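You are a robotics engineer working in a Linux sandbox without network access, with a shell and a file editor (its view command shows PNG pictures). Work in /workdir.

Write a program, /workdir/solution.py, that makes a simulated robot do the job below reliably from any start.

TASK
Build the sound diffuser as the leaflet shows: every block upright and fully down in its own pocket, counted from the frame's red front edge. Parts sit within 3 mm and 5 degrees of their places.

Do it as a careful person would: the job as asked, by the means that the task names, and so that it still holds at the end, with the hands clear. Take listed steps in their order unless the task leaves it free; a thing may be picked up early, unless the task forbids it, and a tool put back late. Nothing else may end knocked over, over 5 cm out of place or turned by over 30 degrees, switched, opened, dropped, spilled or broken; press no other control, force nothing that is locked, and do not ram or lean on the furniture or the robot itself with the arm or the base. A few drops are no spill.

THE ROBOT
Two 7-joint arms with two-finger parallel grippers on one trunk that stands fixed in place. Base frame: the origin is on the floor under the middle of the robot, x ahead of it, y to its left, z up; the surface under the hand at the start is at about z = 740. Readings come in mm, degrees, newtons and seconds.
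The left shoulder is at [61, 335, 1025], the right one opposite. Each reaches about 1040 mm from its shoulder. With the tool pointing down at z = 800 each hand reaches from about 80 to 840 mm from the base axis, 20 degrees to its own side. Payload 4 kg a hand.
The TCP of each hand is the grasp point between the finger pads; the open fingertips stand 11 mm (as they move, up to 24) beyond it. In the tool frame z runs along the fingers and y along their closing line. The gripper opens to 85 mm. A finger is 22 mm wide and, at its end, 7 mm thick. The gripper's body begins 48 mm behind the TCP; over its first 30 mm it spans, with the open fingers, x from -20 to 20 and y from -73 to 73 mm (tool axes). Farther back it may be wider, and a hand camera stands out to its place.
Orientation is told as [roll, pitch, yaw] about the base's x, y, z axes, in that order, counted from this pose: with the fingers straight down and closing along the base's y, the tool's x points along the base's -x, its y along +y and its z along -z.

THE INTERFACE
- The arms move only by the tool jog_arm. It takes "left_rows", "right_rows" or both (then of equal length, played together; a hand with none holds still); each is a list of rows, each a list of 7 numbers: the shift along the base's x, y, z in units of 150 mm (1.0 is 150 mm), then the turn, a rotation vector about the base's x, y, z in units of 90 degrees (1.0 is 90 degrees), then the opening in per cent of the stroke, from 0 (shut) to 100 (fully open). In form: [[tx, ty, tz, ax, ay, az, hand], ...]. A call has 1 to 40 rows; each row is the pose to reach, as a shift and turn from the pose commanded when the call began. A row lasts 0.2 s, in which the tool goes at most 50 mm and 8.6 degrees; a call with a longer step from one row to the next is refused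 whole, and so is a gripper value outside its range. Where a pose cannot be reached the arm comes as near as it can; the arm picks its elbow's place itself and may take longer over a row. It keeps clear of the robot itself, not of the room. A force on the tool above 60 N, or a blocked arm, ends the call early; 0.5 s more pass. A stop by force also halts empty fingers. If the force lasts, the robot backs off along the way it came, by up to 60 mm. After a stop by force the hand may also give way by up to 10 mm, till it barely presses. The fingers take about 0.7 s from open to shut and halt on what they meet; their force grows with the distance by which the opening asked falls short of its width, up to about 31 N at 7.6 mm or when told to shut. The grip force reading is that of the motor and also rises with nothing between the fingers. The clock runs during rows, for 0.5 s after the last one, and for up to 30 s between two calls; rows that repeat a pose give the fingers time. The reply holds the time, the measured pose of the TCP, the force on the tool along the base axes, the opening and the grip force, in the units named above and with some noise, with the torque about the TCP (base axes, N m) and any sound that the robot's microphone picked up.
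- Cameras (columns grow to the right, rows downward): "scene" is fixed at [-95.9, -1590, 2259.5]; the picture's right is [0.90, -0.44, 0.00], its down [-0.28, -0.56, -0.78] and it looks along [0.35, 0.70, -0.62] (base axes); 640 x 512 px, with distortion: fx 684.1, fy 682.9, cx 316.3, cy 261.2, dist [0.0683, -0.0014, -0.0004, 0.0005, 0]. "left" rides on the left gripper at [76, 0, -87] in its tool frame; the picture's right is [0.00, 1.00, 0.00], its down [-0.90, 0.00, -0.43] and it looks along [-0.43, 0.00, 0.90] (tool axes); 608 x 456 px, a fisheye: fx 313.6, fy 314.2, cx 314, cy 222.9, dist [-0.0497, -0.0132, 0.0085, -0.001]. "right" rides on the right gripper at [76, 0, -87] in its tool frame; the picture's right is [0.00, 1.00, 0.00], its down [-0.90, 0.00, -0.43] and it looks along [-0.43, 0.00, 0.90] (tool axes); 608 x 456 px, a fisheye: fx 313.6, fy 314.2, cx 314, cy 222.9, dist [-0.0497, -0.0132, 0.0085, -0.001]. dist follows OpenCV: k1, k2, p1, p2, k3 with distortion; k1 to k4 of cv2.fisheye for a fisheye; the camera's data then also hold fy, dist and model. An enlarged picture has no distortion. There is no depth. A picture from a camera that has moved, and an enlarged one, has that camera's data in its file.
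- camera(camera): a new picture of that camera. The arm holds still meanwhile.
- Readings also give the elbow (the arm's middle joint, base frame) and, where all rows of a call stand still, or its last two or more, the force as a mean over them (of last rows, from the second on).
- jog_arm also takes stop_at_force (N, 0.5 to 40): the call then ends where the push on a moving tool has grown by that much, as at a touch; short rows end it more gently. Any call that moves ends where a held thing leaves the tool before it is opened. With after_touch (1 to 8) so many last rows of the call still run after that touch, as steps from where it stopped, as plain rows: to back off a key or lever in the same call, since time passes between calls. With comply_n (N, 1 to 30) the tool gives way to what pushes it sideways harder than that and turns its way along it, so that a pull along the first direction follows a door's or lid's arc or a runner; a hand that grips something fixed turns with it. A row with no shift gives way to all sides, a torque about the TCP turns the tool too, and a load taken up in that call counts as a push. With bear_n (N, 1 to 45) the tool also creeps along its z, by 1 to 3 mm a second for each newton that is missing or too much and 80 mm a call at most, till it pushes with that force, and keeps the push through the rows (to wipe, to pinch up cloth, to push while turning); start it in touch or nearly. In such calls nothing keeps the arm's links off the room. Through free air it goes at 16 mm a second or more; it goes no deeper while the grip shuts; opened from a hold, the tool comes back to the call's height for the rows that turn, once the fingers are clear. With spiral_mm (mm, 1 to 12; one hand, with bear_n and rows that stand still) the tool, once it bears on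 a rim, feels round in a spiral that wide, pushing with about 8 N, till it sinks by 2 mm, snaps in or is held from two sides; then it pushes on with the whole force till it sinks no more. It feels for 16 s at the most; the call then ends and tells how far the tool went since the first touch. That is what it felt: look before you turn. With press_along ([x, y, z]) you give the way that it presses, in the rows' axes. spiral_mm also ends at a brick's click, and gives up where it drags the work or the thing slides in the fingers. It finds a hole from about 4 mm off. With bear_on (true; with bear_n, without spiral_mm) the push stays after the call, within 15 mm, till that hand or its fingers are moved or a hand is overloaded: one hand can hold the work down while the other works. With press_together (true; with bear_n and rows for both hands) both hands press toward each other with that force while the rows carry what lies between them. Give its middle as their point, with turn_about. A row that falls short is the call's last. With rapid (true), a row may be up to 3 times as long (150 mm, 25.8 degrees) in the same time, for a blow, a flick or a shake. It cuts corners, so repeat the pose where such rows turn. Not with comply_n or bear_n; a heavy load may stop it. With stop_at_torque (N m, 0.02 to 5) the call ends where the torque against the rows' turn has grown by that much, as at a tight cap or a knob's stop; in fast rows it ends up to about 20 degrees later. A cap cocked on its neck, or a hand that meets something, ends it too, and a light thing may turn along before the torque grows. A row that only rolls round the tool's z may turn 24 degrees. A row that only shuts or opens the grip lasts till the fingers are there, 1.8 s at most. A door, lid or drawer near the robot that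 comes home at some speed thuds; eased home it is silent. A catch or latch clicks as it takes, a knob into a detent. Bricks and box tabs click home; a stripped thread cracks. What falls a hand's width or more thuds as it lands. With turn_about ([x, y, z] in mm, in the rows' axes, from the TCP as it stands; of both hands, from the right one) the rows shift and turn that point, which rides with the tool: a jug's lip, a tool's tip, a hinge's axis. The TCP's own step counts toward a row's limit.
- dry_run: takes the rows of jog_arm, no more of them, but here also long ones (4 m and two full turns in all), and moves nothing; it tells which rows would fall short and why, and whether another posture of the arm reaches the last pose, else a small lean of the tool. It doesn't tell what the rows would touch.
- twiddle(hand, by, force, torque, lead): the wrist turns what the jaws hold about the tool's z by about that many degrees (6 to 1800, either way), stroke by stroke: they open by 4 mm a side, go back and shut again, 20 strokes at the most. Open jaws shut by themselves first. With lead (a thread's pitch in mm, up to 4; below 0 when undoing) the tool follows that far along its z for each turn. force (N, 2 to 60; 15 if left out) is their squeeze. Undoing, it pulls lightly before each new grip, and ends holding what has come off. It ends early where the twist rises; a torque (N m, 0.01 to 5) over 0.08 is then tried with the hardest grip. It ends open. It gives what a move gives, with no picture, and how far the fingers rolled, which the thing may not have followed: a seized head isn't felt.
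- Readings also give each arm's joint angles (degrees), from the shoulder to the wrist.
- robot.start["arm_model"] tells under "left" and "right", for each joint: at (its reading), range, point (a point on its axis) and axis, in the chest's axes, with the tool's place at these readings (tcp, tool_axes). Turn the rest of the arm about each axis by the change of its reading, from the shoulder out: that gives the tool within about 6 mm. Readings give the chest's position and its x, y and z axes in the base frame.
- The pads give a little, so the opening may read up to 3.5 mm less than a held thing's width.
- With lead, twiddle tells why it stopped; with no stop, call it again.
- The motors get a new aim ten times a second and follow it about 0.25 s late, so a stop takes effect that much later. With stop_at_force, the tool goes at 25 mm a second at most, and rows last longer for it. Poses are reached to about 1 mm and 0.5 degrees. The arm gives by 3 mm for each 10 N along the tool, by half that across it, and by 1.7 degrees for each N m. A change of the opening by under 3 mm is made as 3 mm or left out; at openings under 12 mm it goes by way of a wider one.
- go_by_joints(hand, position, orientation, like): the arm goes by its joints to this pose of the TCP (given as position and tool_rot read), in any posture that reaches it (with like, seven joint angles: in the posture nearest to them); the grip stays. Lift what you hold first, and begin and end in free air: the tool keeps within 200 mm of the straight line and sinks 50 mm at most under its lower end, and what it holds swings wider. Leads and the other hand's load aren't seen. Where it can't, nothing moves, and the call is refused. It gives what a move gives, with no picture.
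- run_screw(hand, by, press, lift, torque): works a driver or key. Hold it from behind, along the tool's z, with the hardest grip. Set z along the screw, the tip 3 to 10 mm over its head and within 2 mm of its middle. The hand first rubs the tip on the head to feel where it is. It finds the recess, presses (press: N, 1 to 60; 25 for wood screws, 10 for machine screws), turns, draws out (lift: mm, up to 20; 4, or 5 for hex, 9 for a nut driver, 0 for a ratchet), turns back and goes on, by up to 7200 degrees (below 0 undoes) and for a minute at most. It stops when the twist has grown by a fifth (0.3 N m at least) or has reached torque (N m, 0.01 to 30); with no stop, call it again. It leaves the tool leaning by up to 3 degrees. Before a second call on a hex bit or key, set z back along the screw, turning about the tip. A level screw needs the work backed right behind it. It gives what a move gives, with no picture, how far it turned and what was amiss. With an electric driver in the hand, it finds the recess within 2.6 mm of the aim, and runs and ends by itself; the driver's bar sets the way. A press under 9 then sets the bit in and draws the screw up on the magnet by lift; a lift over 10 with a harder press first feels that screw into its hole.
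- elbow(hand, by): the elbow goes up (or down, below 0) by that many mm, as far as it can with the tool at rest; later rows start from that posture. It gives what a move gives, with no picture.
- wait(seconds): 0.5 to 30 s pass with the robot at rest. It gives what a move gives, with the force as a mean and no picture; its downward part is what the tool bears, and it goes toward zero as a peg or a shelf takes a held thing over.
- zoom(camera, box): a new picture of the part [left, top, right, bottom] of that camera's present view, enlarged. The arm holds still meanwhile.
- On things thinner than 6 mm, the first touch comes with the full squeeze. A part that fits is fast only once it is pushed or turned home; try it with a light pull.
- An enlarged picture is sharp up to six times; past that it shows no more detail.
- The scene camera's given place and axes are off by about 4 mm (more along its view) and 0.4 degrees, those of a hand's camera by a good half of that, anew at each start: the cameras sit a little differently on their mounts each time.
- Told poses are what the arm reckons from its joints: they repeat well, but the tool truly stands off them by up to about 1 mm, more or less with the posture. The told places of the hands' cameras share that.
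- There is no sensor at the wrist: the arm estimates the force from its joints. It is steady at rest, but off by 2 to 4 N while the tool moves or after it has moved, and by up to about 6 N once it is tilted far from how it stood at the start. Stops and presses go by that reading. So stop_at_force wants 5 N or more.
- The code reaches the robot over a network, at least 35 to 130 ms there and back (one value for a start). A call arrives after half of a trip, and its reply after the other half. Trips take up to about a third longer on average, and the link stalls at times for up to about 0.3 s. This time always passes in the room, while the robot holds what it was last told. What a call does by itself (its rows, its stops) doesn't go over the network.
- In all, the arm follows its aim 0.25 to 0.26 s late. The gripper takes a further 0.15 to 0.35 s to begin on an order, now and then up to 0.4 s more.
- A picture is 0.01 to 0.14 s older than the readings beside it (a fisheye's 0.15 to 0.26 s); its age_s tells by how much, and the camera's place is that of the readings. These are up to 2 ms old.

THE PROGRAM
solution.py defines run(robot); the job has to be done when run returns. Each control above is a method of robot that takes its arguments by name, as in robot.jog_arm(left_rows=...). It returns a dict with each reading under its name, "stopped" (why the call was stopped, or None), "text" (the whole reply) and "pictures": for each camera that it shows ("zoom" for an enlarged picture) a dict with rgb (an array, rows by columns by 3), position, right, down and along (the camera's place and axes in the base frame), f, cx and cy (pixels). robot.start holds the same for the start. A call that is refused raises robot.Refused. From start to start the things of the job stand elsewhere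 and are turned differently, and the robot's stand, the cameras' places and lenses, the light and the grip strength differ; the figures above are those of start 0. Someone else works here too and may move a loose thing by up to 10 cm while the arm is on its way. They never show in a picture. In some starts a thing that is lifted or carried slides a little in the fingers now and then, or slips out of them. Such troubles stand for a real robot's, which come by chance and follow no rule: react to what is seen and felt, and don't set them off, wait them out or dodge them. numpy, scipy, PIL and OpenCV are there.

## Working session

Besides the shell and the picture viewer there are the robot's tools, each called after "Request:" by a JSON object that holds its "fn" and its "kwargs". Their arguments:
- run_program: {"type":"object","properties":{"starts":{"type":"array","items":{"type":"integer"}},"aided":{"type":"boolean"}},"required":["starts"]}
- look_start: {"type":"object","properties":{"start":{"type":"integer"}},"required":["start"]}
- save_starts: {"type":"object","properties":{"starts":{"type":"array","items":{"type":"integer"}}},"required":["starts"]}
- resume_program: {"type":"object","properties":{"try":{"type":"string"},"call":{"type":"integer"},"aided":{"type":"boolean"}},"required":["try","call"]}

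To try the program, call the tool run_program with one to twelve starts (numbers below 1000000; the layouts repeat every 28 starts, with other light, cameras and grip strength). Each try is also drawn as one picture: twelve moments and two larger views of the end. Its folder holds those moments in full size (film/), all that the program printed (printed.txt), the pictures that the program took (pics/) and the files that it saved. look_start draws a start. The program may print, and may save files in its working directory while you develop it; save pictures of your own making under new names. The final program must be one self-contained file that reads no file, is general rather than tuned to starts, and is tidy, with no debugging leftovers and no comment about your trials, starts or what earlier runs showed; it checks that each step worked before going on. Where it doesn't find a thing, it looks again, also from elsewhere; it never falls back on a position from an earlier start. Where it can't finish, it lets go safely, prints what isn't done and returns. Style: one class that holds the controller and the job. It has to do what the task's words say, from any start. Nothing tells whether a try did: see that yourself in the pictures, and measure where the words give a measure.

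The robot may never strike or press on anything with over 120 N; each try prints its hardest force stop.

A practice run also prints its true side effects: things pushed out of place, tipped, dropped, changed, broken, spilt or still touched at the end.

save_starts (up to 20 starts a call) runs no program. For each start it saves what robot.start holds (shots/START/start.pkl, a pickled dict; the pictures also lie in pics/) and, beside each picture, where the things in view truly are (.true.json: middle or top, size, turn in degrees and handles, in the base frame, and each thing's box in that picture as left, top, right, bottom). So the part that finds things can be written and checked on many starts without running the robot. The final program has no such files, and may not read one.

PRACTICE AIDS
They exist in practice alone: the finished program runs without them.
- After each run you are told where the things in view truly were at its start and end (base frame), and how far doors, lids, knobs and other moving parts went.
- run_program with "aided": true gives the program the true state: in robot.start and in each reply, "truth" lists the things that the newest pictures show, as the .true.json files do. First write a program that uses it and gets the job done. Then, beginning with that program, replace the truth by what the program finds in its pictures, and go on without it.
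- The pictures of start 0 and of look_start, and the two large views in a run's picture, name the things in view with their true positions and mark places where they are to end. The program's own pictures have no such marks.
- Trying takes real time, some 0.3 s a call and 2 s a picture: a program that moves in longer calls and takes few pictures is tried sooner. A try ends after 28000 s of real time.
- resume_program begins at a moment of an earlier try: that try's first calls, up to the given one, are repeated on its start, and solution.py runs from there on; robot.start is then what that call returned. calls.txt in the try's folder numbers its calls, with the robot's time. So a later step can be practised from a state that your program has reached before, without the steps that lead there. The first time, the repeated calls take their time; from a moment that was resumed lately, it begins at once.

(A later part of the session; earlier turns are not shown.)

```bash
cd /workdir && cat src/b_vision.py
```

```text
# ---------------------------------------------------------------- pictures

def ramp(values, start, end):
    return np.clip((values - start) / (end - start), 0.0, 1.0)


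def colour_classes(rgb):
    """How much each pixel looks like each material, from 0 to 1, by its chromaticity and brightness."""
    logs = np.log(rgb + 4.0)
    redness, yellowness = logs[..., 0] - logs[..., 1], logs[..., 1] - logs[..., 2]
    value = rgb.max(-1)
    hue, strength = np.degrees(np.arctan2(yellowness, redness)), np.hypot(redness, yellowness)
    woody = ramp(hue, 44, 51) * ramp(hue, 92, 82) * ramp(redness, 0.48, 0.40) * ramp(yellowness, 0.85, 0.7)
    rusty = ramp(hue, 14, 22) * ramp(hue, 68, 62)
    vivid = strength + 0.3 * np.log((value + 4.0) / 100.0)
    teal = ramp(-redness, 0.17, 0.27) * ramp(yellowness + 0.6 * redness, 0.16, 0.06) * ramp(value, 12, 20)
    return {
        "cream": woody * ramp(strength, 0.13, 0.2) * ramp(strength, 0.62, 0.46) * ramp(value, 55, 80),
        "orange": rusty * ramp(redness, 0.36, 0.44) * ramp(vivid, 0.52, 0.66),
        "teal": teal,
        "brown": (ramp(hue, 5, 15) * ramp(hue, 53, 46) * ramp(redness, 0.12, 0.2) * ramp(vivid, 0.66, 0.52)
                  * ramp(value, 12, 20)),
        "wood": woody * ramp(strength, 0.2, 0.32) * ramp(value, 30, 50),
        "red": ramp(hue, 28, 21) * ramp(hue, -15, -5) * ramp(redness, 0.4, 0.55) * ramp(value, 45, 65),
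        "any": np.ones_like(value),
        "hue": hue,
        "table": ramp(yellowness, 0.14, 0.08) * ramp(redness, 0.11, 0.05) * (1 - teal) * ramp(value, 35, 55),
    }


def white_balance(picture):
    """Gains that take a camera's colour cast out, judged by the blue-grey table."""
    rgb = cv2.blur(picture["rgb"].astype(np.float32), (5, 5)).reshape(-1, 3)
    logs = np.log(rgb + 4.0)
    table = (rgb.min(1) > 50) & (logs[:, 0] - logs[:, 2] < 0.15) & (np.abs(logs[:, 0] - logs[:, 1]) < 0.2)
    if table.mean() < 0.05:
        return np.ones(3)
    return np.exp(np.array([-0.07, 0.0, 0.025]) - np.median(logs[table] - logs[table, 1:2], 0))


def make_view(picture, gains, cover):
    """A picture ready for measuring; cover holds the boxes of the hand that are in its way."""
    rgb = cv2.GaussianBlur((picture["rgb"] * gains).astype(np.float32), (0, 0), 0.7)
    told = pose(picture["position"], np.column_stack([picture[key] for key in ("right", "down", "along")]))
    told.axes = Rotation.from_matrix(told.axes).as_matrix()
    return SimpleNamespace(
        rgb=rgb, colours=colour_classes(cv2.GaussianBlur(rgb, (0, 0), 0.7)), told=told, camera=told,
        focal=np.array([picture["f"], picture.get("fy", picture["f"])]),
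        middle=np.array([picture["cx"], picture["cy"]]) - 0.5,
        fisheye=picture["dist"] if picture.get("model") == "fisheye" else None, cover=cover)


def project(view, points):
    local = (points - view.camera.centre) @ view.camera.axes
    flat, depth = local[..., :2], local[..., 2:]
    if view.fisheye is None:
        return view.middle + view.focal * flat / np.maximum(depth, 1e-3)
    radius = np.maximum(np.linalg.norm(flat, axis=-1, keepdims=True), 1e-6)
    angle = np.arctan2(radius, depth)
    bent = angle * np.polyval([*view.fisheye[::-1], 1.0], np.minimum(angle, 1.3) ** 2)
    return view.middle + view.focal * flat * bent / radius


def pixel_rays(view):
    """The direction in which each pixel of a fisheye view looks, row by row."""
    rows, columns = view.rgb.shape[:2]
    flat = (np.dstack(np.meshgrid(np.arange(columns), np.arange(rows))).reshape(-1, 2) - view.middle) / view.focal
    angles = np.linspace(0, 1.3, 60)
    angle = np.interp(np.linalg.norm(flat, axis=1), angles * np.polyval([*view.fisheye[::-1], 1.0], angles ** 2), angles)
    return np.column_stack([unit(flat) * np.sin(angle)[:, None], np.cos(angle)]) @ view.camera.axes.T


def in_picture(view, points, margin=3):
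    pixels = project(view, points)
    inside = ((pixels > margin) & (pixels < np.array(view.rgb.shape[1::-1]) - 1 - margin)).all(-1)
    return inside & (unit(points - view.camera.centre) @ view.camera.axes[:, 2] > 0.6)


def sample(image, pixels):
    """The image's values at an array of pixel positions with two leading axes."""
    return cv2.remap(image, pixels.astype(np.float32), None, cv2.INTER_LINEAR, borderValue=0)


# ---------------------------------------------------------------- fitting outlines

def edges_of(points, along, outward, colour, faint=False, play=0.0):
    """Edge points that have the colour on their inner side and may be off by the play.

    A faint edge may have the colour on its outer side too.
    """
    return SimpleNamespace(points=points, along=np.broadcast_to(along, points.shape),
                           outward=np.broadcast_to(outward, points.shape), colour=colour, faint=faint, play=play)


def facing(box, eye, axis, side):
    """The cosine of the angle under which the eye sees a face of the box."""
    normal = side * box.axes[:, axis]
    return unit(eye - box.centre - normal * box.half[axis]) @ normal


def box_outline(box, eye, spacing=4.0, play=0.0, silhouette=False):
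    """The outline of the faces of a box that show their colour to the eye, or else its silhouette."""
    core = box.half - ROUNDING
    cosines = {(axis, side): facing(box, eye, axis, side) for axis in range(3) for side in (-1, 1)}
    parts = []
    for (front, front_side), (back, back_side) in itertools.permutations(cosines, 2):
        better, worse = cosines[front, front_side], cosines[back, back_side]
        if front == back or not worse < (0.01 if silhouette else GLARE) <= better:
            continue
        if 0.6 < worse * 2 * box.half[front] < 2.5 and not silhouette:
            continue  # the silhouette runs too close beside this edge to be told from it
        axis, up, out = 3 - front - back, front_side * box.axes[:, front], back_side * box.axes[:, back]
        middle = box.centre + up * core[front] + out * core[back]
        normal = np.cross(box.axes[:, axis], unit(middle - eye))
        count = max(3, int(2 * core[axis] * np.linalg.norm(normal) / spacing))
        normal = unit(normal) * np.sign(normal @ out)
        middle = middle + ROUNDING * (unit(up + out) if worse > 0.02 else normal)
        points = middle + np.linspace(-1, 1, count)[:, None] * (core[axis] - 3) * box.axes[:, axis]
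        parts.append(edges_of(points, box.axes[:, axis], normal, box.kind if better > GLARE else "any",
                              silhouette or worse > 0.02, play))
    return parts


def frame_outline(frame, eye, filled):
    """The edges of the board, of the empty pockets' floors and of the seated blocks."""
    local = (eye - frame.centre) @ frame.axes
    board, grid = frame_boxes(frame)
    parts = [only(part, ~hidden(part.points, eye, [grown(grid, 2)])) for part in box_outline(board, eye, spacing=8.0)]
    steps = np.linspace(-14, 14, 6)[:, None]
    for cell in CELLS:
        if cell in filled:
            parts += box_outline(seated(filled[cell], cell, frame), eye, spacing=6.0, play=0.45)
            continue
        middle = pocket_middle(cell)
        for side in np.array([[1.0, 0, 0], [0, 1, 0], [-1, 0, 0], [0, -1, 0]]):
            slope = ((local - middle) @ side - POCKET / 2) / (local[2] - SHOULDER)
            if slope < 0.5:
                point = middle + side * POCKET / 2 + UP * (SHOULDER - FLOOR) * (slope > 0)
                along = np.cross(UP, side)
                points = frame.centre + (point + steps * along) @ frame.axes.T
                parts.append(edges_of(points, frame.axes @ along, frame.axes @ side, "wood"))
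    return parts


def only(edges, keep):
    return changed(edges, points=edges.points[keep], along=edges.along[keep], outward=edges.outward[keep])


def trace(view, parts, reach, blockers):
    """Seeks the picture's edges across the expected ones.

    Each row of the result is a visible point with the plane through the eye in which its edge was found.
    """
    eye = view.camera.centre
    points, along, outward = (np.concatenate([getattr(part, key) for part in parts])
                              for key in ("points", "along", "outward"))
    counts = [len(part.points) for part in parts]
    colours, faint, play = (np.repeat([getattr(part, key) for part in parts], counts)
                            for key in ("colour", "faint", "play"))
    across = unit(np.cross(along, points - eye))
    across *= np.sign((across * outward).sum(1))[:, None]
    pixel = 1 / np.maximum(np.linalg.norm(project(view, points + across) - project(view, points), axis=1), 1e-3)
    seen = in_picture(view, points, 5) & ~hidden(points - across * 1.5 * pixel[:, None], eye, blockers)
    seen &= ~hidden(points, eye, [grown(box, 1.5) for box in view.cover])
    seen &= ~faint | (reach <= 2)
    points, along, across, pixel, colours, faint, play = (
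        part[seen] for part in (points, along, across, pixel, colours, faint, play))
    if not len(points):
        return np.zeros((0, 9))

    step = np.maximum(0.6 * pixel, reach / 12)
    offsets = step[:, None] * np.arange(-18, 19)
    profile, own = 0.0, np.zeros(offsets.shape)
    for shift in (-1.3, 0.0, 1.3):
        pixels = project(view, (points + shift * along)[:, None] + offsets[..., None] * across[:, None])
        profile = profile + sample(view.rgb, pixels) / 3
        for colour in set(colours):
            rows = colours == colour
            own[rows] += sample(view.colours[colour], pixels[rows]) / 3
    slope = np.linalg.norm(gaussian_filter1d(profile, 1.0, axis=1, order=1), axis=2)
    contrast = 4 * slope / (gaussian_filter1d(profile.max(2), 3.0, axis=1) + 25)
    inner = (np.roll(own, 3, axis=1) + np.roll(own, 5, axis=1)) / 2
    outer = (np.roll(own, -3, axis=1) + np.roll(own, -5, axis=1)) / 2
    limit = np.maximum(reach, 1.8 * pixel)[:, None]
    peak = (slope >= np.roll(slope, 1, axis=1)) & (slope > np.roll(slope, -1, axis=1)) & (np.abs(offsets) <= limit)
    border = np.maximum(inner - np.where(faint, 0.3, 0.85)[:, None] * outer, 0)
    score = peak * np.sqrt(contrast) * border * (1 - 0.4 * (offsets / limit) ** 2)
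    rows, best = np.arange(len(points)), np.clip(score.argmax(1), 1, 35)
    before, at, after = slope[rows, best - 1], slope[rows, best], slope[rows, best + 1]
    found = offsets[rows, best] + step * np.clip((before - after) / (2 * (before - 2 * at + after) - 1e-6), -1, 1)
    normals = unit(np.cross(along, points + found[:, None] * across - eye))
    misses = (normals * (eye - points)).sum(1)
    noise = np.hypot(np.maximum(0.3, 0.6 * pixel), play)
    return np.column_stack([points, normals, misses, noise, ramp(score[rows, best], 0.08, 0.25)])


def twist_rows(traced, about):
    """How each traced point moves across its edge with a shift and a turn about a point."""
    return np.column_stack([traced[:, 3:6], np.radians(np.cross(traced[:, :3] - about, traced[:, 3:6]))])


def twisted(thing, twist):
    return changed(thing, centre=thing.centre + twist[:3], axes=turned(twist[3:]) @ thing.axes)


def robust_step(rows, traced, reach, offset, spread):
    """Least squares that ignores stray edges, with a prior that draws the offset back to zero.

    Returns the step and the standard errors. Neighbouring points err alike, so each counts for a quarter.
    """
    misses, noise, trust = traced[:, 6:].T
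    step = np.zeros(rows.shape[1])
    for scale in (reach / 2, reach / 3, reach / 5, reach / 8):
        width = np.maximum(scale, noise)
        weights = 0.25 * trust / noise ** 2 / (1 + ((misses - rows @ step) / width) ** 2) ** 2
        normal = rows.T @ (rows * weights[:, None]) + np.diag(spread ** -2.0)
        step = np.linalg.solve(normal, rows.T @ (weights * misses) - offset / spread ** 2)
    return step, np.sqrt(np.diag(np.linalg.inv(normal)))


def fit(thing, outline, views, blockers, spread, reaches=(6, 3, 1.5), basis=np.eye(3)):
    """Moves a thing till its outline lies on the pictures' edges.

    spread tells how far it may shift along and turn about the axes of basis. The result also holds the
    number of visible points, the share of them that found their edge, and the standard errors.
    """
    spread, offset = np.maximum(np.array(spread, float), 1e-3), np.zeros(6)
    to_base = np.kron(np.eye(2), basis)
    for reach in reaches:
        traced = np.concatenate([trace(view, outline(thing, view.camera.centre), reach, blockers(thing))
                                 for view in views])
        rows = twist_rows(traced, thing.centre) @ to_base
        step, errors = robust_step(rows, traced, reach, offset, spread)
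        thing, offset = twisted(thing, to_base @ step), offset + step
    hits = traced[:, 8] * (np.abs(traced[:, 6] - rows @ step) < 2 * traced[:, 7])
    return changed(thing, visible=len(hits), support=hits.sum() / max(len(hits), 1), errors=errors)


def fit_block(block, views, others, spread=(20, 20, 0, 0, 0, 20), **options):
    return fit(block, box_outline, views, lambda _: others, spread, **options)


def fit_frame(frame, filled, views, others, spread=(20, 20, 0, 0, 0, 10), **options):
    def blockers(moved):
        return others + [seated(kind, cell, moved) for cell, kind in filled.items()]
    return fit(frame, lambda moved, eye: frame_outline(moved, eye, filled), views, blockers, spread, **options)


def stances(block):
    """The block, and where it is nearly a cube, the blocks on other faces that it may be mistaken for."""
    if np.ptp(block.half) > 5:
        return [block]
    others = [changed(block, axes=block.axes @ turned(turn)) for turn in ([90, 0, 0], [0, 90, 0])]
    return [block] + [shifted(other, UP * (bottom_of(block) - bottom_of(other))) for other in others]


def best_stance(block, views, others, spread, **options):
    fits = [fit_block(stance, views, others, spread, **options) for stance in stances(block)]
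    return max(fits, key=lambda fitted: fitted.support + 0.1 * (tilt_of(fitted) < 10))


def refit_block(block, views, others):
    """Fits a block near where it was: along the table if it rests on it, else in all directions."""
    if on_table(block):
        return best_stance(block, views, others, (10, 10, 0, 0, 0, 10))
    return fit_block(block, views, others, (3, 3, 2, 3, 3, 3))


def fit_held(block, view, others, spread):
    """Fits a held block, which is sought along the axis with the widest spread and taken to keep its attitude."""
    outline = functools.partial(box_outline, spacing=2.5, play=0.35, silhouette=True)
    fits = [fit(shifted(block, by * block.axes[:, np.argmax(spread)]), outline, [view], lambda _: others,
                (*spread, 0, 0, 0), (2, 1.5), block.axes) for by in range(-15, 10, 3)]
    return max(fits, key=lambda fitted: fitted.support - 0.025 * apart(fitted, block)[0])


def colour_share(box, colour, views, others):
    """How much of what the views see well of a box has the colour; not a number if they see too little of it."""
    values = []
    for view, axis, side in itertools.product(views, range(3), (-1, 1)):
< truncated lines 281-312 >
....support > 0.45 and sum(absent) <= 1 + len(blocks) // 6
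            and not colour_share(red, "red", views, others + blocks + frame_boxes(frame)[1:]) < 0.25)


def fit_mount(frame, views):
    """Finds how a camera truly sits on its hand, from views of the empty frame taken in several attitudes."""
    mount, offset = ORIGIN, np.zeros(12)
    spread = np.array([2.5] * 3 + [0.3] * 3 + [20, 20, 0.5, 0.03, 0.03, 10])
    for reach in (8, 5, 3, 1.5, 1.5):
        rows, traces = [], []
        for view in views:
            view.camera = carried(mount, view.told)
            traced = trace(view, frame_outline(frame, view.camera.centre, {}), reach, [])
            traced[:, 8] *= min(1.0, 40 / max(traced[:, 8].sum(), 1))
            rows.append(np.column_stack([-twist_rows(traced, view.camera.centre) @ np.kron(np.eye(2), view.told.axes),
                                         twist_rows(traced, frame.centre)]))
            traces.append(traced)
        step, _ = robust_step(np.concatenate(rows), np.concatenate(traces), max(reach, 5), offset, spread)
        mount, frame, offset = twisted(mount, step[:6]), twisted(frame, step[6:]), offset + step
    return mount


# ---------------------------------------------------------------- searching the table

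def area_round(point, reach):
    return point[0] - reach, point[0] + reach, point[1] - reach, point[1] + reach


def table_grid(area, spacing):
    xs, ys = np.arange(area[0], area[1], spacing), np.arange(area[2], area[3], spacing)
    return np.stack(np.meshgrid(xs, ys, [TABLE], indexing="ij"), -1)[:, :, 0]


def mapped(views, grid, heights, images):
    """The sum of what all views show at the grid's points, lifted to each of the heights."""
    total = 0.0
    for view, height in itertools.product(views, heights):
        points = grid + UP * height
        steep = ramp(-unit(points - view.camera.centre)[..., 2], 0.45, 0.8)
        total = total + sample(np.dstack(images(view.colours)), project(view, points)) * steep[..., None]
    return (total / len(heights)).astype(np.float32)


def stencil(rectangle, heading, spacing):
    """A filter kernel that averages over a turned rectangle (left, right, front, back)."""
    size = int(np.hypot(np.abs(rectangle[:2]).max(), np.abs(rectangle[2:]).max()) / spacing) + 1
    steps = np.arange(-size, size + 1) * spacing
    local = np.stack(np.meshgrid(steps, steps, indexing="ij"), -1) @ turned(UP * heading)[:2, :2]
    inside = np.minimum(local - rectangle[::2], rectangle[1::2] - local).min(-1)
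    kernel = ramp(inside, -spacing / 2, spacing / 2).astype(np.float32)
    return kernel / kernel.sum()


def averaged(image, rectangle, heading, spacing):
    return cv2.filter2D(image, -1, stencil(np.array(rectangle), heading, spacing), borderType=cv2.BORDER_CONSTANT)


def peaks(scores, headings, grid, least, apart):
    """Places and headings of the score's peaks, the best first."""
    scores = np.array(scores)
    best = scores.max(0)
    spots = np.argwhere((best == maximum_filter(best, apart)) & (best > least))
    return [(grid[i, j], headings[scores[:, i, j].argmax()]) for i, j in sorted(spots, key=lambda s: -best[tuple(s)])]


def table_borders(views):
    """The sides of the table's top as far as it was seen, each as an outward normal and an offset."""
    grid, votes = table_grid(TABLE_AREA, 10), 0.0
    for view in views:
        clear = ~hidden(grid.reshape(-1, 3), view.camera.centre, [grown(box, 3) for box in view.cover])
        bare, seen = np.moveaxis(mapped([view], grid, [0], lambda c: [c["table"], c["any"]]), -1, 0)
        votes = votes + (bare - 0.4 * seen) * clear.reshape(bare.shape)
    count, parts = cv2.connectedComponents(cv2.morphologyEx(np.uint8(votes > 0.02), cv2.MORPH_OPEN, np.ones((3, 3))))
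    return ConvexHull(grid[parts == max(range(1, count), key=lambda part: (parts == part).sum())][:, :2]).equations


def find_frame(views, area, filled, others=()):
    """The frame, known by its red edge beside a board that hides the table; None if it isn't seen."""
    spacing, headings = 4.0, np.arange(0, 360, 3.0)
    grid = table_grid(area, spacing)
    red, bare, wood = np.moveaxis(mapped(views, grid, [FLOOR], lambda c: [c["red"], c["table"], c["wood"]]), -1, 0)
    total = red + bare + wood + 0.3
    scores = [averaged(red / total, RED_EDGE, heading, spacing)
              + averaged((0.5 * wood - bare) / total, BOARD, heading, spacing) for heading in headings]
    fits = [fit_frame(pose(centre, turned(UP * heading)), filled, views, list(others), reaches=(12, 8, 4, 3))
            for centre, heading in peaks(scores, headings, grid, 0.15, 15)[:3]]
    fits = [frame for frame in fits if frame.visible > 100 and frame.support > 0.3]
    return max(fits, key=lambda frame: frame.support, default=None)


def standing_guesses(views, kind):
    """Places on the table where the views' colours suit a standing block."""
    spacing, height = 3.0, HEIGHTS[kind]
    grid = table_grid(TABLE_AREA, spacing)
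    own, bare = np.moveaxis(mapped(views, grid, [height, height, height / 2, 2],
                                   lambda c: [c[kind], c["table"]]), -1, 0)
    share = own / (own + bare + 0.25)
    square, headings = np.array([-SIDE, SIDE] * 2) / 2, np.arange(0, 90, 9.0)
    scores = [1.6 * averaged(share, square, heading, spacing)
              - 0.9 * averaged(share, square * 1.4, heading, spacing) for heading in headings]
    return [block_at(kind, centre + UP * height / 2, turned(UP * heading))
            for centre, heading in peaks(scores, headings, grid, 0.5, 9)[:20]]


def overlapping(block, boxes):
    return clearance(skin(grown(block, -4), 10), boxes) < 0


def find_standing(views, known):
    """The blocks that stand on the table, besides the known boxes."""
    guesses = [guess for kind in HEIGHTS for guess in standing_guesses(views, kind) if not overlapping(guess, known)]
    found = []
    for least in (0.7, 0.55, 0.45):
        guesses = [fit_block(guess, views, known + found) for guess in guesses if not overlapping(guess, found)]
        for guess in sorted(guesses, key=lambda block: -block.support):
            if guess.support > least and guess.visible > 25 and not overlapping(guess, known + found):
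                found.append(guess)
    return found


# ---------------------------------------------------------------- finding a block that has fallen

def with_evidence(view, kind, known, borders):
    """Adds to a view how far each pixel sees, and how much it speaks for or against a block that isn't known yet."""
    eye, rays, shape = view.camera.centre, pixel_rays(view), view.rgb.shape[:2]
    depth = (eye[2] - TABLE) / np.maximum(-rays[:, 2], 0.05)
    beyond = ((eye + depth[:, None] * rays)[:, :2] @ borders[:, :2].T + borders[:, 2]).max(1) > 0
    behind = np.where(beyond, "any", "table").astype(object)
    for box in known + view.cover:
        box, way = grown(box, 2 if box.kind in (kind, "any") else 0), box.centre - eye
        aimed = np.flatnonzero((rays @ way) ** 2 > way @ way - box.half @ box.half)
        distance = entries(eye, rays[aimed], box)
        nearer = distance < depth[aimed]
        depth[aimed[nearer]], behind[aimed[nearer]] = distance[nearer], box.kind
    own, hue, behind = view.colours[kind], view.colours["hue"], behind.reshape(shape)
    if kind == "cream":
        wood = (behind == "wood") & (view.colours["wood"] > 0.5)
        if wood.sum() > 1000:
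            own = np.where(behind == "wood", own * ramp(hue - np.median(hue[wood]), 1.5, 5), own)
    evidence = own * ~np.isin(behind, (kind, "any")) - 0.7 * (1 - own)
    return changed(view, colours={**view.colours, kind: own.astype(np.float32)},
                   depth=depth.reshape(shape).astype(np.float32),
                   evidence=cv2.GaussianBlur(evidence.astype(np.float32), (0, 0), 1.2))


def evidence_at(view, points):
    pixels = project(view, points)
    unhidden = np.linalg.norm(points - view.camera.centre, axis=-1) < sample(view.depth, pixels) + 2
    return sample(view.evidence, pixels) * unhidden * in_picture(view, points)


def pose_scores(views, half, centres, axes):
    """For many poses of a block, the area of evidence that its silhouette covers, as a mean over the views."""
    spots = np.array(list(itertools.product(np.linspace(-0.82, 0.82, 5), repeat=2)))
    scores = 0.0
    for view, axis in itertools.product(views, range(3)):
        cosines = (unit(view.camera.centre - centres) * axes[:, :, axis]).sum(1)
        face = np.insert(spots, axis, 0, axis=1) + np.sign(cosines)[:, None, None] * np.eye(3)[axis]
        evidence = evidence_at(view, centres[:, None] + (face * half) @ axes.transpose(0, 2, 1))
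        evidence = np.maximum(evidence, -ramp(np.abs(cosines), GLARE - 0.1, GLARE + 0.1)[:, None])
        scores = scores + evidence.mean(1) * np.abs(cosines) * 4 * half.prod() / half[axis]
    sunk = np.maximum(TABLE - centres[:, 2] + np.abs(axes[:, 2]) @ half, 0)
    return scores / len(views) - 30 * sunk


def likely_poses(views, kind, near):
    """The poses round a point that suit the evidence best, found by a random search that narrows down."""
    random, half = np.random.default_rng(0), block_at(kind, near, np.eye(3)).half
    centres = near + random.normal(size=(2000, 3)) * [8, 8, 14]
    axes = Rotation.from_quat(random.normal(size=(2000, 4))).as_matrix()
    best = np.argsort(-pose_scores(views, half, centres, axes))[:30]
    for step in np.geomspace(5, 0.7, 16):
        jolts = random.normal(size=(30, 20, 6)) * step * (np.arange(20) > 0)[:, None]
        centres = (centres[best, None] + jolts[..., :3]).reshape(-1, 3)
        axes = turned(2 * jolts[..., 3:].reshape(-1, 3)) @ np.repeat(axes[best], 20, axis=0)
        scores = pose_scores(views, half, centres, axes)
        best = 20 * np.arange(30) + scores.reshape(30, 20).argmax(1)
    return [block_at(kind, centres[index], axes[index]) for index in best[np.argsort(-scores[best])[:8]]]


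def laid_flat(block):
    """The block resting on the table, on the face that is nearest to it."""
    axis = np.abs(block.axes[2]).argmax()
    normal = block.axes[:, axis] * np.sign(block.axes[2, axis])
    return changed(block, centre=np.array([*block.centre[:2], TABLE + block.half[axis]]),
                   axes=Rotation.align_vectors([UP], [normal])[0].as_matrix() @ block.axes)


def fit_fallen(views, kind, near, known):
    """The block in any pose round a point, with the area of the evidence for it."""
    fits = []
    for guess in likely_poses(views, kind, near):
        fits.append(fit_block(guess, views, known, (3, 3, 3, 6, 6, 6), reaches=(4, 3, 2, 1.5)))
        if np.less(apart(fits[-1], laid_flat(fits[-1])), (10, 20)).all():
            fits.append(refit_block(laid_flat(fits[-1]), views, known))
    areas = pose_scores(views, fits[0].half, *(np.array([getattr(block, key) for block in fits])
                                               for key in ("centre", "axes")))
    return max((changed(block, area=area) for block, area in zip(fits, areas)),
               key=lambda block: block.area / SIDE ** 2 + block.support + 0.2 * on_table(block) - overlapping(block, known))


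def find_fallen(views, area, kind, known, borders):
    """A block of the kind that isn't among the known boxes, in any pose, on the table or on other things; or None."""
    views = [with_evidence(view, kind, known, borders) for view in views]
    grid, heights = table_grid(area, 6), np.arange(20, 150, 12)
    votes = [cv2.blur(sum(evidence_at(view, grid + UP * height) for view in views), (5, 5)) for height in heights]
    found = []
    for spot, height in peaks(votes, heights, grid, 0.4, 11)[:4]:
        patch = skin(pose(spot + UP * height, np.eye(3), half=np.full(3, 10.0)), 5)[None]
        witnesses = sorted(views, key=lambda view: -np.abs(evidence_at(view, patch)).sum() / apart(view.camera, pose(spot, np.eye(3)))[0])
        block = fit_fallen(witnesses[:5], kind, spot + UP * height, known)
        dbg("  fallen", kind, spot + UP * height, block.centre, tilt_of(block), block.area, block.support, block.visible, on_table(block))  # DBG
        if block.area > 350 and block.support > 0.4:
            found.append(block)
    return max(found, key=lambda block: block.area * block.support, default=None)


# ---------------------------------------------------------------- the leaflet

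def quadrilaterals(view):
    """The four-cornered drawings on the paper in a picture without distortion, as clockwise pixel corners."""
    grey = view.rgb[..., 2]
    paper = cv2.blur(cv2.dilate(cv2.medianBlur(grey, 5), np.ones((61, 61), np.uint8)), (61, 61))
    for share, thin in itertools.product((0.8, 0.7, 0.6), (7, 13)):
        ink = (grey < share * paper).astype(np.uint8)
        ink = cv2.morphologyEx(ink, cv2.MORPH_OPEN, np.ones((thin, thin), np.uint8))
        ink = cv2.morphologyEx(ink, cv2.MORPH_CLOSE, np.ones((3, 3), np.uint8))
        for contour in cv2.findContours(ink, cv2.RETR_LIST, cv2.CHAIN_APPROX_NONE)[0]:
            hull = cv2.convexHull(contour)
            quad = cv2.approxPolyDP(hull, 0.03 * cv2.arcLength(hull, True), True)
            if len(quad) == 4 and cv2.contourArea(quad) > max(3000, 0.9 * cv2.contourArea(hull)):
                yield quad[:, 0].astype(np.float32)


def read_plan(view):
    """The leaflet's view from above: which kind goes in which pocket, and the drawing's corner rays."""
    left, right, front, back = BOARD
    board = np.float32([[left, front], [left, back], [right, back], [right, front]])
    patch = np.stack(np.meshgrid(*[np.linspace(-12, 12, 5)] * 2), -1).reshape(-1, 2)
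    spots = np.array([pocket_middle(cell)[:2] + patch for cell in CELLS])
    edge = np.column_stack([np.linspace(-110, 110, 25), np.full(25, np.mean(RED_EDGE[2:]))])[None]
    kinds, best = list(HEIGHTS), None
    for quad, quarter in itertools.product(quadrilaterals(view), range(4)):
        quad = np.roll(quad, quarter, axis=0)
        mapping = cv2.getPerspectiveTransform(board, quad)
        red = sample(view.colours["red"], cv2.perspectiveTransform(edge, mapping)).mean()
        pixels = cv2.perspectiveTransform(spots, mapping)
        votes = np.array([sample(view.colours[kind], pixels).mean(1) for kind in kinds])
        ranked = np.sort(votes, axis=0)
        sureness = min(red, (ranked[-1] - ranked[-2]).min())
        if sureness > 0.25 and (best is None or sureness > best.sureness):
            rays = unit(np.column_stack([(quad - view.middle) / view.focal, np.ones(4)]) @ view.camera.axes.T)
            best = SimpleNamespace(plan={cell: kinds[index] for cell, index in zip(CELLS, votes.argmax(0))},
                                   sureness=sureness, eye=view.camera.centre, rays=rays)
    return best


def nearest_point(eyes, rays):
    """The point that lies nearest to all the lines."""
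    across = [np.eye(3) - np.outer(ray, ray) for ray in rays]
    return np.linalg.solve(sum(across) + 1e-9 * np.eye(3), sum(part @ eye for part, eye in zip(across, eyes)))
```

```bash
cd /workdir && sed -n 278,316p src/b_vision.py; cat src/c_planning.py
```

```text
    """How much of what the views see well of a box has the colour; not a number if they see too little of it."""
    values = []
    for view, axis, side in itertools.product(views, range(3), (-1, 1)):
        if facing(box, view.camera.centre, axis, side) > GLARE + 0.1:
            half = np.where(np.arange(3) == axis, 0, np.maximum(box.half - 4, 0))
            points = skin(pose(box.centre + side * box.half[axis] * box.axes[:, axis], box.axes, half=half), 6)
            blockers = [grown(other, 2) for other in others + view.cover]
            seen = points[in_picture(view, points) & ~hidden(points, view.camera.centre, blockers)]
            if len(seen):
                values += list(sample(view.colours[colour], project(view, seen)[None])[0])
    return np.mean(values) if len(values) > 20 else np.nan


def shown_absent(block, views, others):
    return colour_share(block, "table", views, others) > 0.25 or colour_share(block, block.kind, views, others) < 0.15


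def sits(place, views, others):
    """Whether the views show a block upright and fully down at its place; None if they leave it open."""
    home = fit_block(place, views, others, (0.7, 0.7, 0.7, 0.1, 0.1, 1.5), reaches=(2, 1.5))
    free = best_stance(place, views, others, (4, 4, 4, 4, 4, 4), reaches=(6, 4, 2, 1.5))
    offsets = [block.centre - place.centre + place.half[2] * (block.axes[:, 2] - UP) for block in (home, free)]
    home_off, free_off = (np.hypot(*offset[:2]) > 2.2 or offset[2] > 3.5 for offset in offsets)
    if len(views) == 1 or home_off or home.support < 0.6 or free_off: dbg("  seat", place.kind, offsets[0], home.support, home.visible, "free", offsets[1], apart(free, place)[1], free.support)  # DBG
    if shown_absent(place, views, others) or free_off and free.visible > 25 and free.support > max(0.75, home.support + 0.2):
        return False
    return True if home.visible > 15 and home.support > 0.5 and not home_off else None


def frame_shown(frame, filled, views, others):
    """Whether the views bear out a fitted frame by its edges, its red edge and the colours of its blocks."""
    blocks = [seated(kind, cell, frame) for cell, kind in filled.items()]
    red = carried(slab(RED_EDGE[:2], RED_EDGE[2:], (FLOOR, FLOOR + 0.5)), frame)
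    absent = [shown_absent(block, views, others + [other for other in blocks if other is not block]) for block in blocks]
    return (frame.support > 0.45 and sum(absent) <= 1 + len(blocks) // 6
            and not colour_share(red, "red", views, others + blocks + frame_boxes(frame)[1:]) < 0.25)


def fit_mount(frame, views):
# ---------------------------------------------------------------- grips and paths

def grip_on(kind, lean):
    """The tool's pose in the coordinates of a block whose top it grips, shallow enough to clear lower blocks."""
    axes = attitude(0, lean)
    depth = 18 - 10 * abs(axes[0, 2])
    tip = np.array([depth / 2 * np.tan(np.radians(lean)), 0, HEIGHTS[kind] / 2 - depth])
    return pose(tip - fingertip(SIDE) * axes[:, 2], axes)


def rough_grips(block):
    """Grips from above on a block in any pose, in its coordinates, each with a cost; the pads may have to turn it."""
    for axis, side, roll in itertools.product((0, 1), (-1, 1), (0.0, 0.6)):
        normal = side * block.axes[:, axis]
        if abs(normal[2]) > 0.75 or roll and abs(normal[2]) < 0.1:
            continue
        closing = unit(normal * [1, 1, roll])
        ahead = unit(np.cross(closing, UP))
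        askew, up = np.degrees(np.arccos(min(1.0, closing @ normal))), np.cross(ahead, closing)
        for lean, along, rise in itertools.product((-10, 15, 40), (0, -0.6, 0.6), (0, 7, 13)):
            axes = np.column_stack([ahead, closing, up]) @ attitude(0, lean)
            tip = block.centre + along * block.half[2] * block.axes[:, 2] + rise * up
            if clearance(tip[None], [block]) < -6:
                cost = askew / 12 + rise / 8 + abs(along) + abs(lean - 15) / 40
                yield relative(pose(tip - fingertip(SIDE) * axes[:, 2], axes), block), cost


def alike(block):
    """The eight poses in which a block fills the same space."""
    return [changed(block, axes=block.axes @ turned(UP * 90 * quarter) @ turned([180 * flip, 0, 0]))
            for flip in range(2) for quarter in range(4)]


def nearest_alike(block, axes):
    return max(alike(block), key=lambda other: np.trace(other.axes.T @ axes))


def squeezed(block):
    """A block in tool coordinates once the pads have centred it; its z points to the gripped end."""
    axis = unit(block.axes[:, 2] * [1, 0, 1]) * (1 if block.axes[2, 2] < 0 else -1)
    return block_at(block.kind, block.centre * [1, 0, 1], np.column_stack([np.cross([0, 1, 0], axis), [0, 1, 0], axis]))


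@functools.cache
def hand_skin(opening):
    return np.concatenate([skin(box, 5.0) for box in hand_boxes(opening)])


def hand_clearance(tool, opening, boxes):
    """The room between the hand and the boxes, counted up to 25 mm."""
    points = tool.centre + hand_skin(opening) @ tool.axes.T
    least = min(25.0, points[:, 2].min() - TABLE)
    for box in boxes:
        extent = np.abs(box.axes) @ box.half + least
        near = points[(np.abs(points - box.centre) < extent).all(1)]
        if len(near):
            least = min(least, clearance(near, [box]))
    return least


def line(start, end, step):
    """Poses from one tool pose to another, with heading and lean changing evenly and never across the back."""
    first, last = (Rotation.from_matrix(tool.axes @ attitude(0, 0)).as_euler("ZYX", degrees=True)
                   for tool in (start, end))
    count = int(np.ceil(max(1, np.linalg.norm(end.centre - start.centre) / step, np.linalg.norm(last - first) / 7)))
    return [pose(start.centre + share * (end.centre - start.centre),
                 Rotation.from_euler("ZYX", first + share * (last - first), degrees=True).as_matrix() @ attitude(0, 0))
            for share in np.arange(1, count + 1) / count]


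def leaflet_box(readings):
    """The space that the leaflet takes, from where its plan was seen."""
    front_left, back_left, back_right, front_right = (
        nearest_point([seen.eye for seen in readings], [seen.rays[corner] for seen in readings]) for corner in range(4))
    right = level(bearing(back_right + front_right - back_left - front_left))
    normal = unit(np.cross(right, back_left + back_right - front_left - front_right))
    middle = (front_left + back_left + back_right + front_right) / 4
    return carried(slab(*LEAFLET), pose(middle, np.column_stack([right, np.cross(normal, right), normal])))
```

```bash
cd /workdir && sed -n 1,360p src/d_controller.py
```

```text
# ---------------------------------------------------------------- the controller

class Dropped(Exception):
    """The held block has left the fingers."""


class DiffuserBuilder:
    """Drives the arms, keeps track of the frame and the blocks, and does the job."""

    def __init__(self, robot):
        start = robot.start
        self.robot = robot
        self.reading = start
        self.shoulder = {hand: np.array(start["chest position"])
                         + np.array(start["arm_model"][hand]["point"][1]) @ np.array(start["chest axes"])
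                         for hand in HANDS}
        self.gains = {hand: white_balance(start["pictures"][hand]) for hand in HANDS}
        self.mount = dict.fromkeys(HANDS, ORIGIN)  # how each camera truly sits, from its told pose
        self.aim = {hand: self.tool(hand) for hand in HANDS}  # the commanded poses
        self.opening = dict.fromkeys(HANDS, STROKE)
        self.hand = "left"  # the hand at work
        self.held = None  # its block, in tool coordinates
        self.unreachable = []  # pairs of a hand and a tool pose
        self.borders = None  # of the table
        self.frame = None
        self.plan = {}
        self.leaflet = []
        self.loose = []
        self.filled = {}
        self.inspected = set()  # kinds
        self.last_seen = None  # where a missing block is sought first
        self.lost = 0  # how many blocks the last search did not find

    # ------------------------------------------------------------ what stands on the table

    def seated_blocks(self):
        return [changed(seated(kind, cell, self.frame), cell=cell) for cell, kind in self.filled.items()]

    def things(self, but=None):
        board = frame_boxes(self.frame) + self.seated_blocks() if self.frame else []
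        return [thing for thing in board + self.leaflet + self.loose if not but or any(thing.centre != but.centre)]

    def held_block(self):
        return [carried(self.held, self.tool())] if self.held else []

    def empty_cells(self, kind):
        return [cell for cell in CELLS if self.plan[cell] == kind and cell not in self.filled]

    def missing(self):
        """The kinds of the blocks that are unaccounted for, one entry for each block."""
        known = [block.kind for block in self.loose + self.held_block()] + list(self.filled.values())
        return list((Counter(self.plan.values()) - Counter(known)).elements())

    def ceiling(self):
        """The height above which the hand and its block move freely; a missing block may lie on top of others."""
        tops = [TABLE + max(HEIGHTS.values())] + [top_of(block) for block in self.loose + self.seated_blocks()]
        return max(tops) + HEADROOM + SIDE * bool(self.missing())

    def forget(self, block):
        self.loose = [other for other in self.loose if other is not block]
        self.last_seen = block.centre

    # ------------------------------------------------------------ moving

    def tool(self, hand=None):
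        hand = hand or self.hand
        turn = Rotation.from_euler("xyz", self.reading[f"{hand}_tool_rot"], degrees=True)
        return pose(self.reading[f"{hand}_position"], turn.as_matrix() @ TOOL_AT_ZERO)

    def width(self):
        return self.reading[f"{self.hand}_opening"]

    def rows(self, path):
        aim, opening = self.aim[self.hand], 100 * self.opening[self.hand] / STROKE
        rows = [np.r_[(stop.centre - aim.centre) / 150, turn_between(aim.axes, stop.axes) / 90, opening] for stop in path]
        return {f"{self.hand}_rows": np.array(rows).tolist()}

    def note(self, reply, goal):
        """Takes in the reply to a move, makes sure that a held block is still there, and tells whether the move ran out."""
        self.reading = reply
        self.aim[self.hand] = self.tool() if reply["stopped"] else goal
        if reply["stopped"]: dbg("stopped", reply["stopped"][8:70], self.tool().centre)  # DBG
        if self.held and (reply["stopped"] or self.width() < SIDE - 5):
            if self.robot.wait(seconds=0.5)[f"{self.hand}_opening"] < SIDE - 12:
                dbg("DROPPED", self.held.kind, self.tool().centre, self.width())  # DBG
                self.held, self.last_seen, self.opening[self.hand] = None, self.tool().centre, RELEASE
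                raise Dropped
        return not reply["stopped"]

    def play(self, path, **options):
        return self.note(self.robot.jog_arm(**self.rows(path), **options), path[-1])

    def move(self, *goals, step=45):
        """Goes through free air and lets the arm come to rest; tells whether it arrived."""
        path = [stop for start, end in zip((self.aim[self.hand], *goals), goals) for stop in line(start, end, step)]
        parts = np.array_split(np.array(path), np.ceil(len(path) / 14))
        parts[-1] = [*parts[-1], path[-1], path[-1]]
        if not all(self.play(part) for part in parts):
            return False
        distance, angle = apart(self.tool(), path[-1])
        if distance > 4 or angle > 2.5:
            dbg("short", self.hand, path[-1].centre, distance, angle, self.reading[f"{self.hand}_joint angles"])  # DBG
            self.aim[self.hand] = self.tool()
            return False
        return True

    def feel(self, goal, step=20):
        """Goes straight down to the goal unless it meets something; returns how far above the goal it ended."""
        start = self.aim[self.hand]
        if not self.play(line(start, goal, step), stop_at_force=TOUCH) and apart(self.tool(), start)[1] < 1.5:
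            share = (start.centre[2] - self.tool().centre[2]) / (start.centre[2] - goal.centre[2])
            self.aim[self.hand] = changed(goal, centre=start.centre + share * (goal.centre - start.centre))
        return self.tool().centre[2] - goal.centre[2]

    def set_fingers(self, opening):
        self.opening[self.hand] = opening
        self.play([self.aim[self.hand]] * 2)

    def load(self):
        """The boxes of the hand and of what it holds, in tool coordinates."""
        return hand_boxes(SIDE) + ([self.held] if self.held else [])

    def above(self, tool):
        """The pose straight above a tool pose from which the hand can travel."""
        lowest = min(bottom_of(carried(box, tool)) for box in self.load())
        return shifted(tool, UP * max(0.0, self.ceiling() - lowest))

    def rise(self):
        """Goes straight up to the height for travel, if the hand is lower."""
        for _ in range(3):
            goal = self.above(self.aim[self.hand])
            if goal.centre[2] < self.aim[self.hand].centre[2] + 3 or self.move(goal, step=25):
                break

    def route(self, start, goal):
        """Corners of a way to the goal that leads over all blocks and in front of the leaflet."""
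        points = np.concatenate([skin(box, 30) for box in self.load()])
        for back in (0, 60, 120, 200):
            middle = line(start, goal, 1000)
            middle = changed(middle[len(middle) // 2], centre=(start.centre + goal.centre) / 2 - [back, 0, 0])
            stops = [start, middle, goal] if back else [start, goal]
            path = [stop for one, two in zip(stops, stops[1:]) for stop in line(one, two, 40)]
            lift = UP * max(self.above(stop).centre[2] - stop.centre[2] for stop in path)
            if all(clearance(stop.centre + lift + points @ stop.axes.T, self.leaflet) > 15 for stop in path[:-1]):
                break
        return stops[1:] if lift[2] < 5 else [shifted(stop, lift) for stop in stops] + [goal]

    def travel(self, goal):
        """Goes over everything to the goal, or to the pose above it; tells whether it arrived."""
        self.rise()
        goal = self.above(goal)
        if self.move(*self.route(self.aim[self.hand], goal)):
            return True
        if self.reading["stopped"]:
            return False
        return self.change_posture(goal)

    def change_posture(self, goal):
        """Takes the arm by its joints to well above a pose that its present posture doesn't reach."""
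        high = shifted(goal, UP * 60)
        self.move(shifted(self.aim[self.hand], UP * 60))
        angles = Rotation.from_matrix(high.axes @ TOOL_AT_ZERO).as_euler("xyz", degrees=True)
        try:
            reply = self.robot.go_by_joints(hand=self.hand, position=high.centre.tolist(), orientation=angles.tolist())
        except self.robot.Refused:
            return False
        return self.note(reply, high) and self.move(goal)

    def park(self):
        self.travel(pose(PARKING * [1, HANDS[self.hand], 1], attitude(0, 25)))

    def use(self, hand):
        """Makes this the hand at work, with the other one out of its way and its elbow well above the table."""
        if hand != self.hand:
            self.park()
            self.hand = hand
        height = self.reading[f"{hand}_elbow"][2]
        if height < LOW_ELBOW:
            self.reading = self.robot.elbow(hand=hand, by=LOW_ELBOW + 150 - height)
            dbg("elbow", height, self.reading[f"{hand}_elbow"][2], self.tool().centre - self.aim[hand].centre, self.reading["stopped"])  # DBG

    def turn_cameras_forward(self):
        """Turns each hand half round, the way that its last joint has room for."""
        for self.hand, side in HANDS.items():
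            start = self.aim[self.hand]
            ready = changed(start, centre=np.array([450.0, 420.0 * side, 1030.0]))
            self.move(ready)
            joint = self.reading[f"{self.hand}_joint angles"][6]
            way = -np.sign(joint * self.robot.start["arm_model"][self.hand]["axis"][6][2])
            self.play([changed(ready, axes=turned(UP * way * angle) @ ready.axes) for angle in range(20, 161, 20)])

    # ------------------------------------------------------------ looking

    def look(self, box=None):
        """A picture from the working hand, or an enlarged part of it."""
        hand = self.hand
        reply = self.robot.zoom(camera=hand, box=box) if box else self.robot.camera(camera=hand)
        cover = [carried(part, self.tool()) for part in finger_boxes(self.width())]
        view = make_view(reply["pictures"]["zoom" if box else hand], self.gains[hand], cover)
        view.hand, view.camera = hand, carried(self.mount[hand], view.told)
        return view

    def survey(self, places, height=1010.0):
        """Views from above these places, each by the nearer hand."""
        views = []
        for x, y in sorted(places, key=lambda place: (place[1] > 0) != (self.hand == "left")):
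            self.use("left" if y > 0 else "right")
            self.rise()
            self.opening[self.hand] = STROKE
            self.travel(pose([x, y, height], attitude(0, 30)))
            views.append(self.look())
        return views

    def survey_table(self, round_number):
        """Views of the whole table, from other places in each round."""
        shift = (0, 45, -45)[round_number % 3]
        return self.survey([(x + shift, side * (y - shift)) for side in HANDS.values()
                            for x, y in ((420, 450), (420, 170), (610, 170), (610, 450))])

    def survey_round(self, point):
        """Views from four sides of a point."""
        x, y = np.clip(point[:2] - [30, 0], [450, -480], [690, 480])
        return self.survey([(x - 70, y - 90), (x + 60, y - 90), (x + 60, y + 90), (x - 70, y + 90)], height=960)

    def calibrate(self):
        """Measures on the empty frame how the working hand's camera sits."""
        side, views = HANDS[self.hand], []
        outward = bearing(self.frame.centre - self.shoulder[self.hand])
        for swing, lean, height in ((0, 35, 935), (-55, 25, 900), (55, 25, 900), (15 * side, 15, 890)):
            heading = outward + swing
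            goal = pose([*(self.frame.centre - level(heading) * (15 + lean))[:2], height], attitude(heading, lean))
            while self.strain(self.hand, goal) == np.inf and goal.centre[0] > 400:
                goal = shifted(goal, -15 * level(outward))
            self.travel(goal)
            views.append(self.look(FRAME_ZOOM))
        self.mount[self.hand] = fit_mount(self.frame, views)
        self.frame = fit_frame(self.frame, {}, views, [])
        dbg("mount", self.hand, self.mount[self.hand].centre, turn_between(np.eye(3), self.mount[self.hand].axes), self.frame.support)  # DBG

    def read_leaflet(self):
        """Reads the plan from several places till two readings agree, and notes where the leaflet stands."""
        readings = []
        for back, aside, lean in ((40, -130, 45), (110, -10, 50), (120, -200, 50), (40, 60, 45), (0, -60, 55), (120, 140, 50)):
            self.travel(pose([self.frame.centre[0] - back, self.frame.centre[1] + aside, 1000], attitude(0, lean)))
            seen = read_plan(self.look(LEAFLET_ZOOM))
            dbg("plan", seen and (seen.sureness, ["".join(seen.plan[c, r][0] for c in range(5)) for r in (3, 2, 1, 0)]))  # DBG
            if seen:
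                readings.append(seen)
                agreeing = [other for other in readings if other.plan == seen.plan]
                if len(agreeing) > 1:
                    self.plan, self.leaflet = seen.plan, [leaflet_box(agreeing)]
                    return
        raise RuntimeError("the leaflet's plan could not be read")

    def prepare(self):
        """Finds the frame, measures the cameras, reads the leaflet and finds the blocks."""
        self.turn_cameras_forward()
        for round_number in range(3):
            views = self.survey_table(round_number)
            self.frame = find_frame(views, FRAME_AREA, {})
            if self.frame:
                break
        else:
            raise RuntimeError("the frame was not found")
        dbg("frame", self.frame.centre, bearing(self.frame.axes[:, 0]), self.frame.support)  # DBG
        for hand in sorted(HANDS, key=lambda other: other != self.hand):
            self.use(hand)
            self.calibrate()
        self.read_leaflet()
        dbg("leaflet", self.leaflet[0].centre, self.leaflet[0].axes[:, 2])  # DBG
        for view in views:
            view.camera = carried(self.mount[view.hand], view.told)
        self.borders = table_borders(views)
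        for block in find_standing(views, self.things()):
            if block.kind in self.missing():
                self.loose.append(block)
        dbg("missing", self.missing())  # DBG

    def locate_frame(self, views):
        """Measures the frame anew, seeking it if it has been moved; tells whether the views show it."""
        others = self.loose + self.held_block()
        frame = shifted(self.frame, UP * (TABLE - self.frame.centre[2]))
        frame = fit_frame(frame, self.filled, views, others, spread=(10, 10, 1, 0, 0, 5))
        if frame.visible < 40:
            return False
        if not frame_shown(frame, self.filled, views, others):
            dbg("frame not shown", frame.support, frame.visible)  # DBG
            frame = find_frame(views, area_round(self.frame.centre, 320), self.filled, others)
            if not frame or not frame_shown(frame, self.filled, views, others):
                return False
        self.frame = frame
        return True

    def track(self, block, views, closely=False):
        """Measures a loose block anew. It is forgotten, and False returned, if the views show that it isn't there.

        A block on the table that is looked at closely is also forgotten if its edges aren't found.
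        """
        others = self.things(but=block)
        fitted = refit_block(block, views, others)
        if fitted.visible > 20 and fitted.support > 0.55 and not shown_absent(fitted, views, others):
            block.centre, block.axes = fitted.centre, fitted.axes
        elif shown_absent(block, views, others) or closely and on_table(block) and fitted.support < 0.4:
            dbg("gone", block.kind, block.centre, fitted.support, fitted.visible, colour_share(block, block.kind, views, others), colour_share(block, "table", views, others))  # DBG
            self.forget(block)
            return False
        return True

    def sits_in(self, cell, views):
        place = seated(self.plan[cell], cell, self.frame)
        return sits(place, views, self.things(but=place))

    def review(self, views, area):
        """Brings what is known up to date with these views, and finds missing blocks in the area."""
        self.locate_frame(views)
        for block in list(self.loose):
            self.track(block, views)
        for kind in self.missing():
            block = find_fallen(views, area, kind, self.things(), self.borders)
            if block:
                cell = min(self.empty_cells(kind), key=lambda cell: apart(seated(kind, cell, self.frame), block)[0])
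                dbg("found", block.kind, block.centre, tilt_of(block), block.support, on_table(block))  # DBG
                if apart(seated(kind, cell, self.frame), block)[0] < 6 and self.sits_in(cell, views):
                    dbg("  in its pocket", cell)  # DBG
                    self.filled[cell] = kind
                else:
                    self.loose.append(block)
        self.lost = min(self.lost, len(self.missing()))
        dbg("missing", self.missing())  # DBG

    def search(self):
        """Seeks newly missing blocks, first round the place where one was last seen and then on the whole table."""
        for round_number in range(4):
            if len(self.missing()) <= self.lost:
                return
            if round_number % 2 == 0:
                point = self.last_seen if round_number == 0 and self.last_seen is not None else self.frame.centre
                self.review(self.survey_round(point), area_round(point, 300))
            else:
                self.review(self.survey_table(round_number), TABLE_AREA)
        self.lost = len(self.missing())

    # ------------------------------------------------------------ choosing the next move

    def strain(self, hand, tool):
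        """How awkward a tool pose is for an arm; infinite where the arm can't take it."""
        arm = tool.centre - WRIST * tool.axes[:, 2] - self.shoulder[hand]
        length, swing = np.linalg.norm(arm), wrapped(bearing(tool.axes[:, 0]) - bearing(arm))
        refused = any(hand == other and np.less(apart(tool, failed), (15, 5)).all() for other, failed in self.unreachable)
        askew = tool.axes[2, 2] > -0.55 or abs(tool.axes[2, 1]) > 0.45
        if refused or askew or not 320 < length < 715 or arm[0] < 120 or abs(swing) > 105:
            return np.inf
        return (max(0.0, length - 620) / 80) ** 2 + (swing / 100) ** 2

    def approaches(self, place, grip, openings):
        """For each hand, its best way to have this grip on a block at the place: tool pose, opening and cost."""
        things, top, best = self.things(but=place), self.ceiling() + HEIGHTS[place.kind], {}
        for block in alike(place):
            tool = carried(grip, block)
            lifted = changed(tool, centre=np.array([*tool.centre[:2], top]))
```

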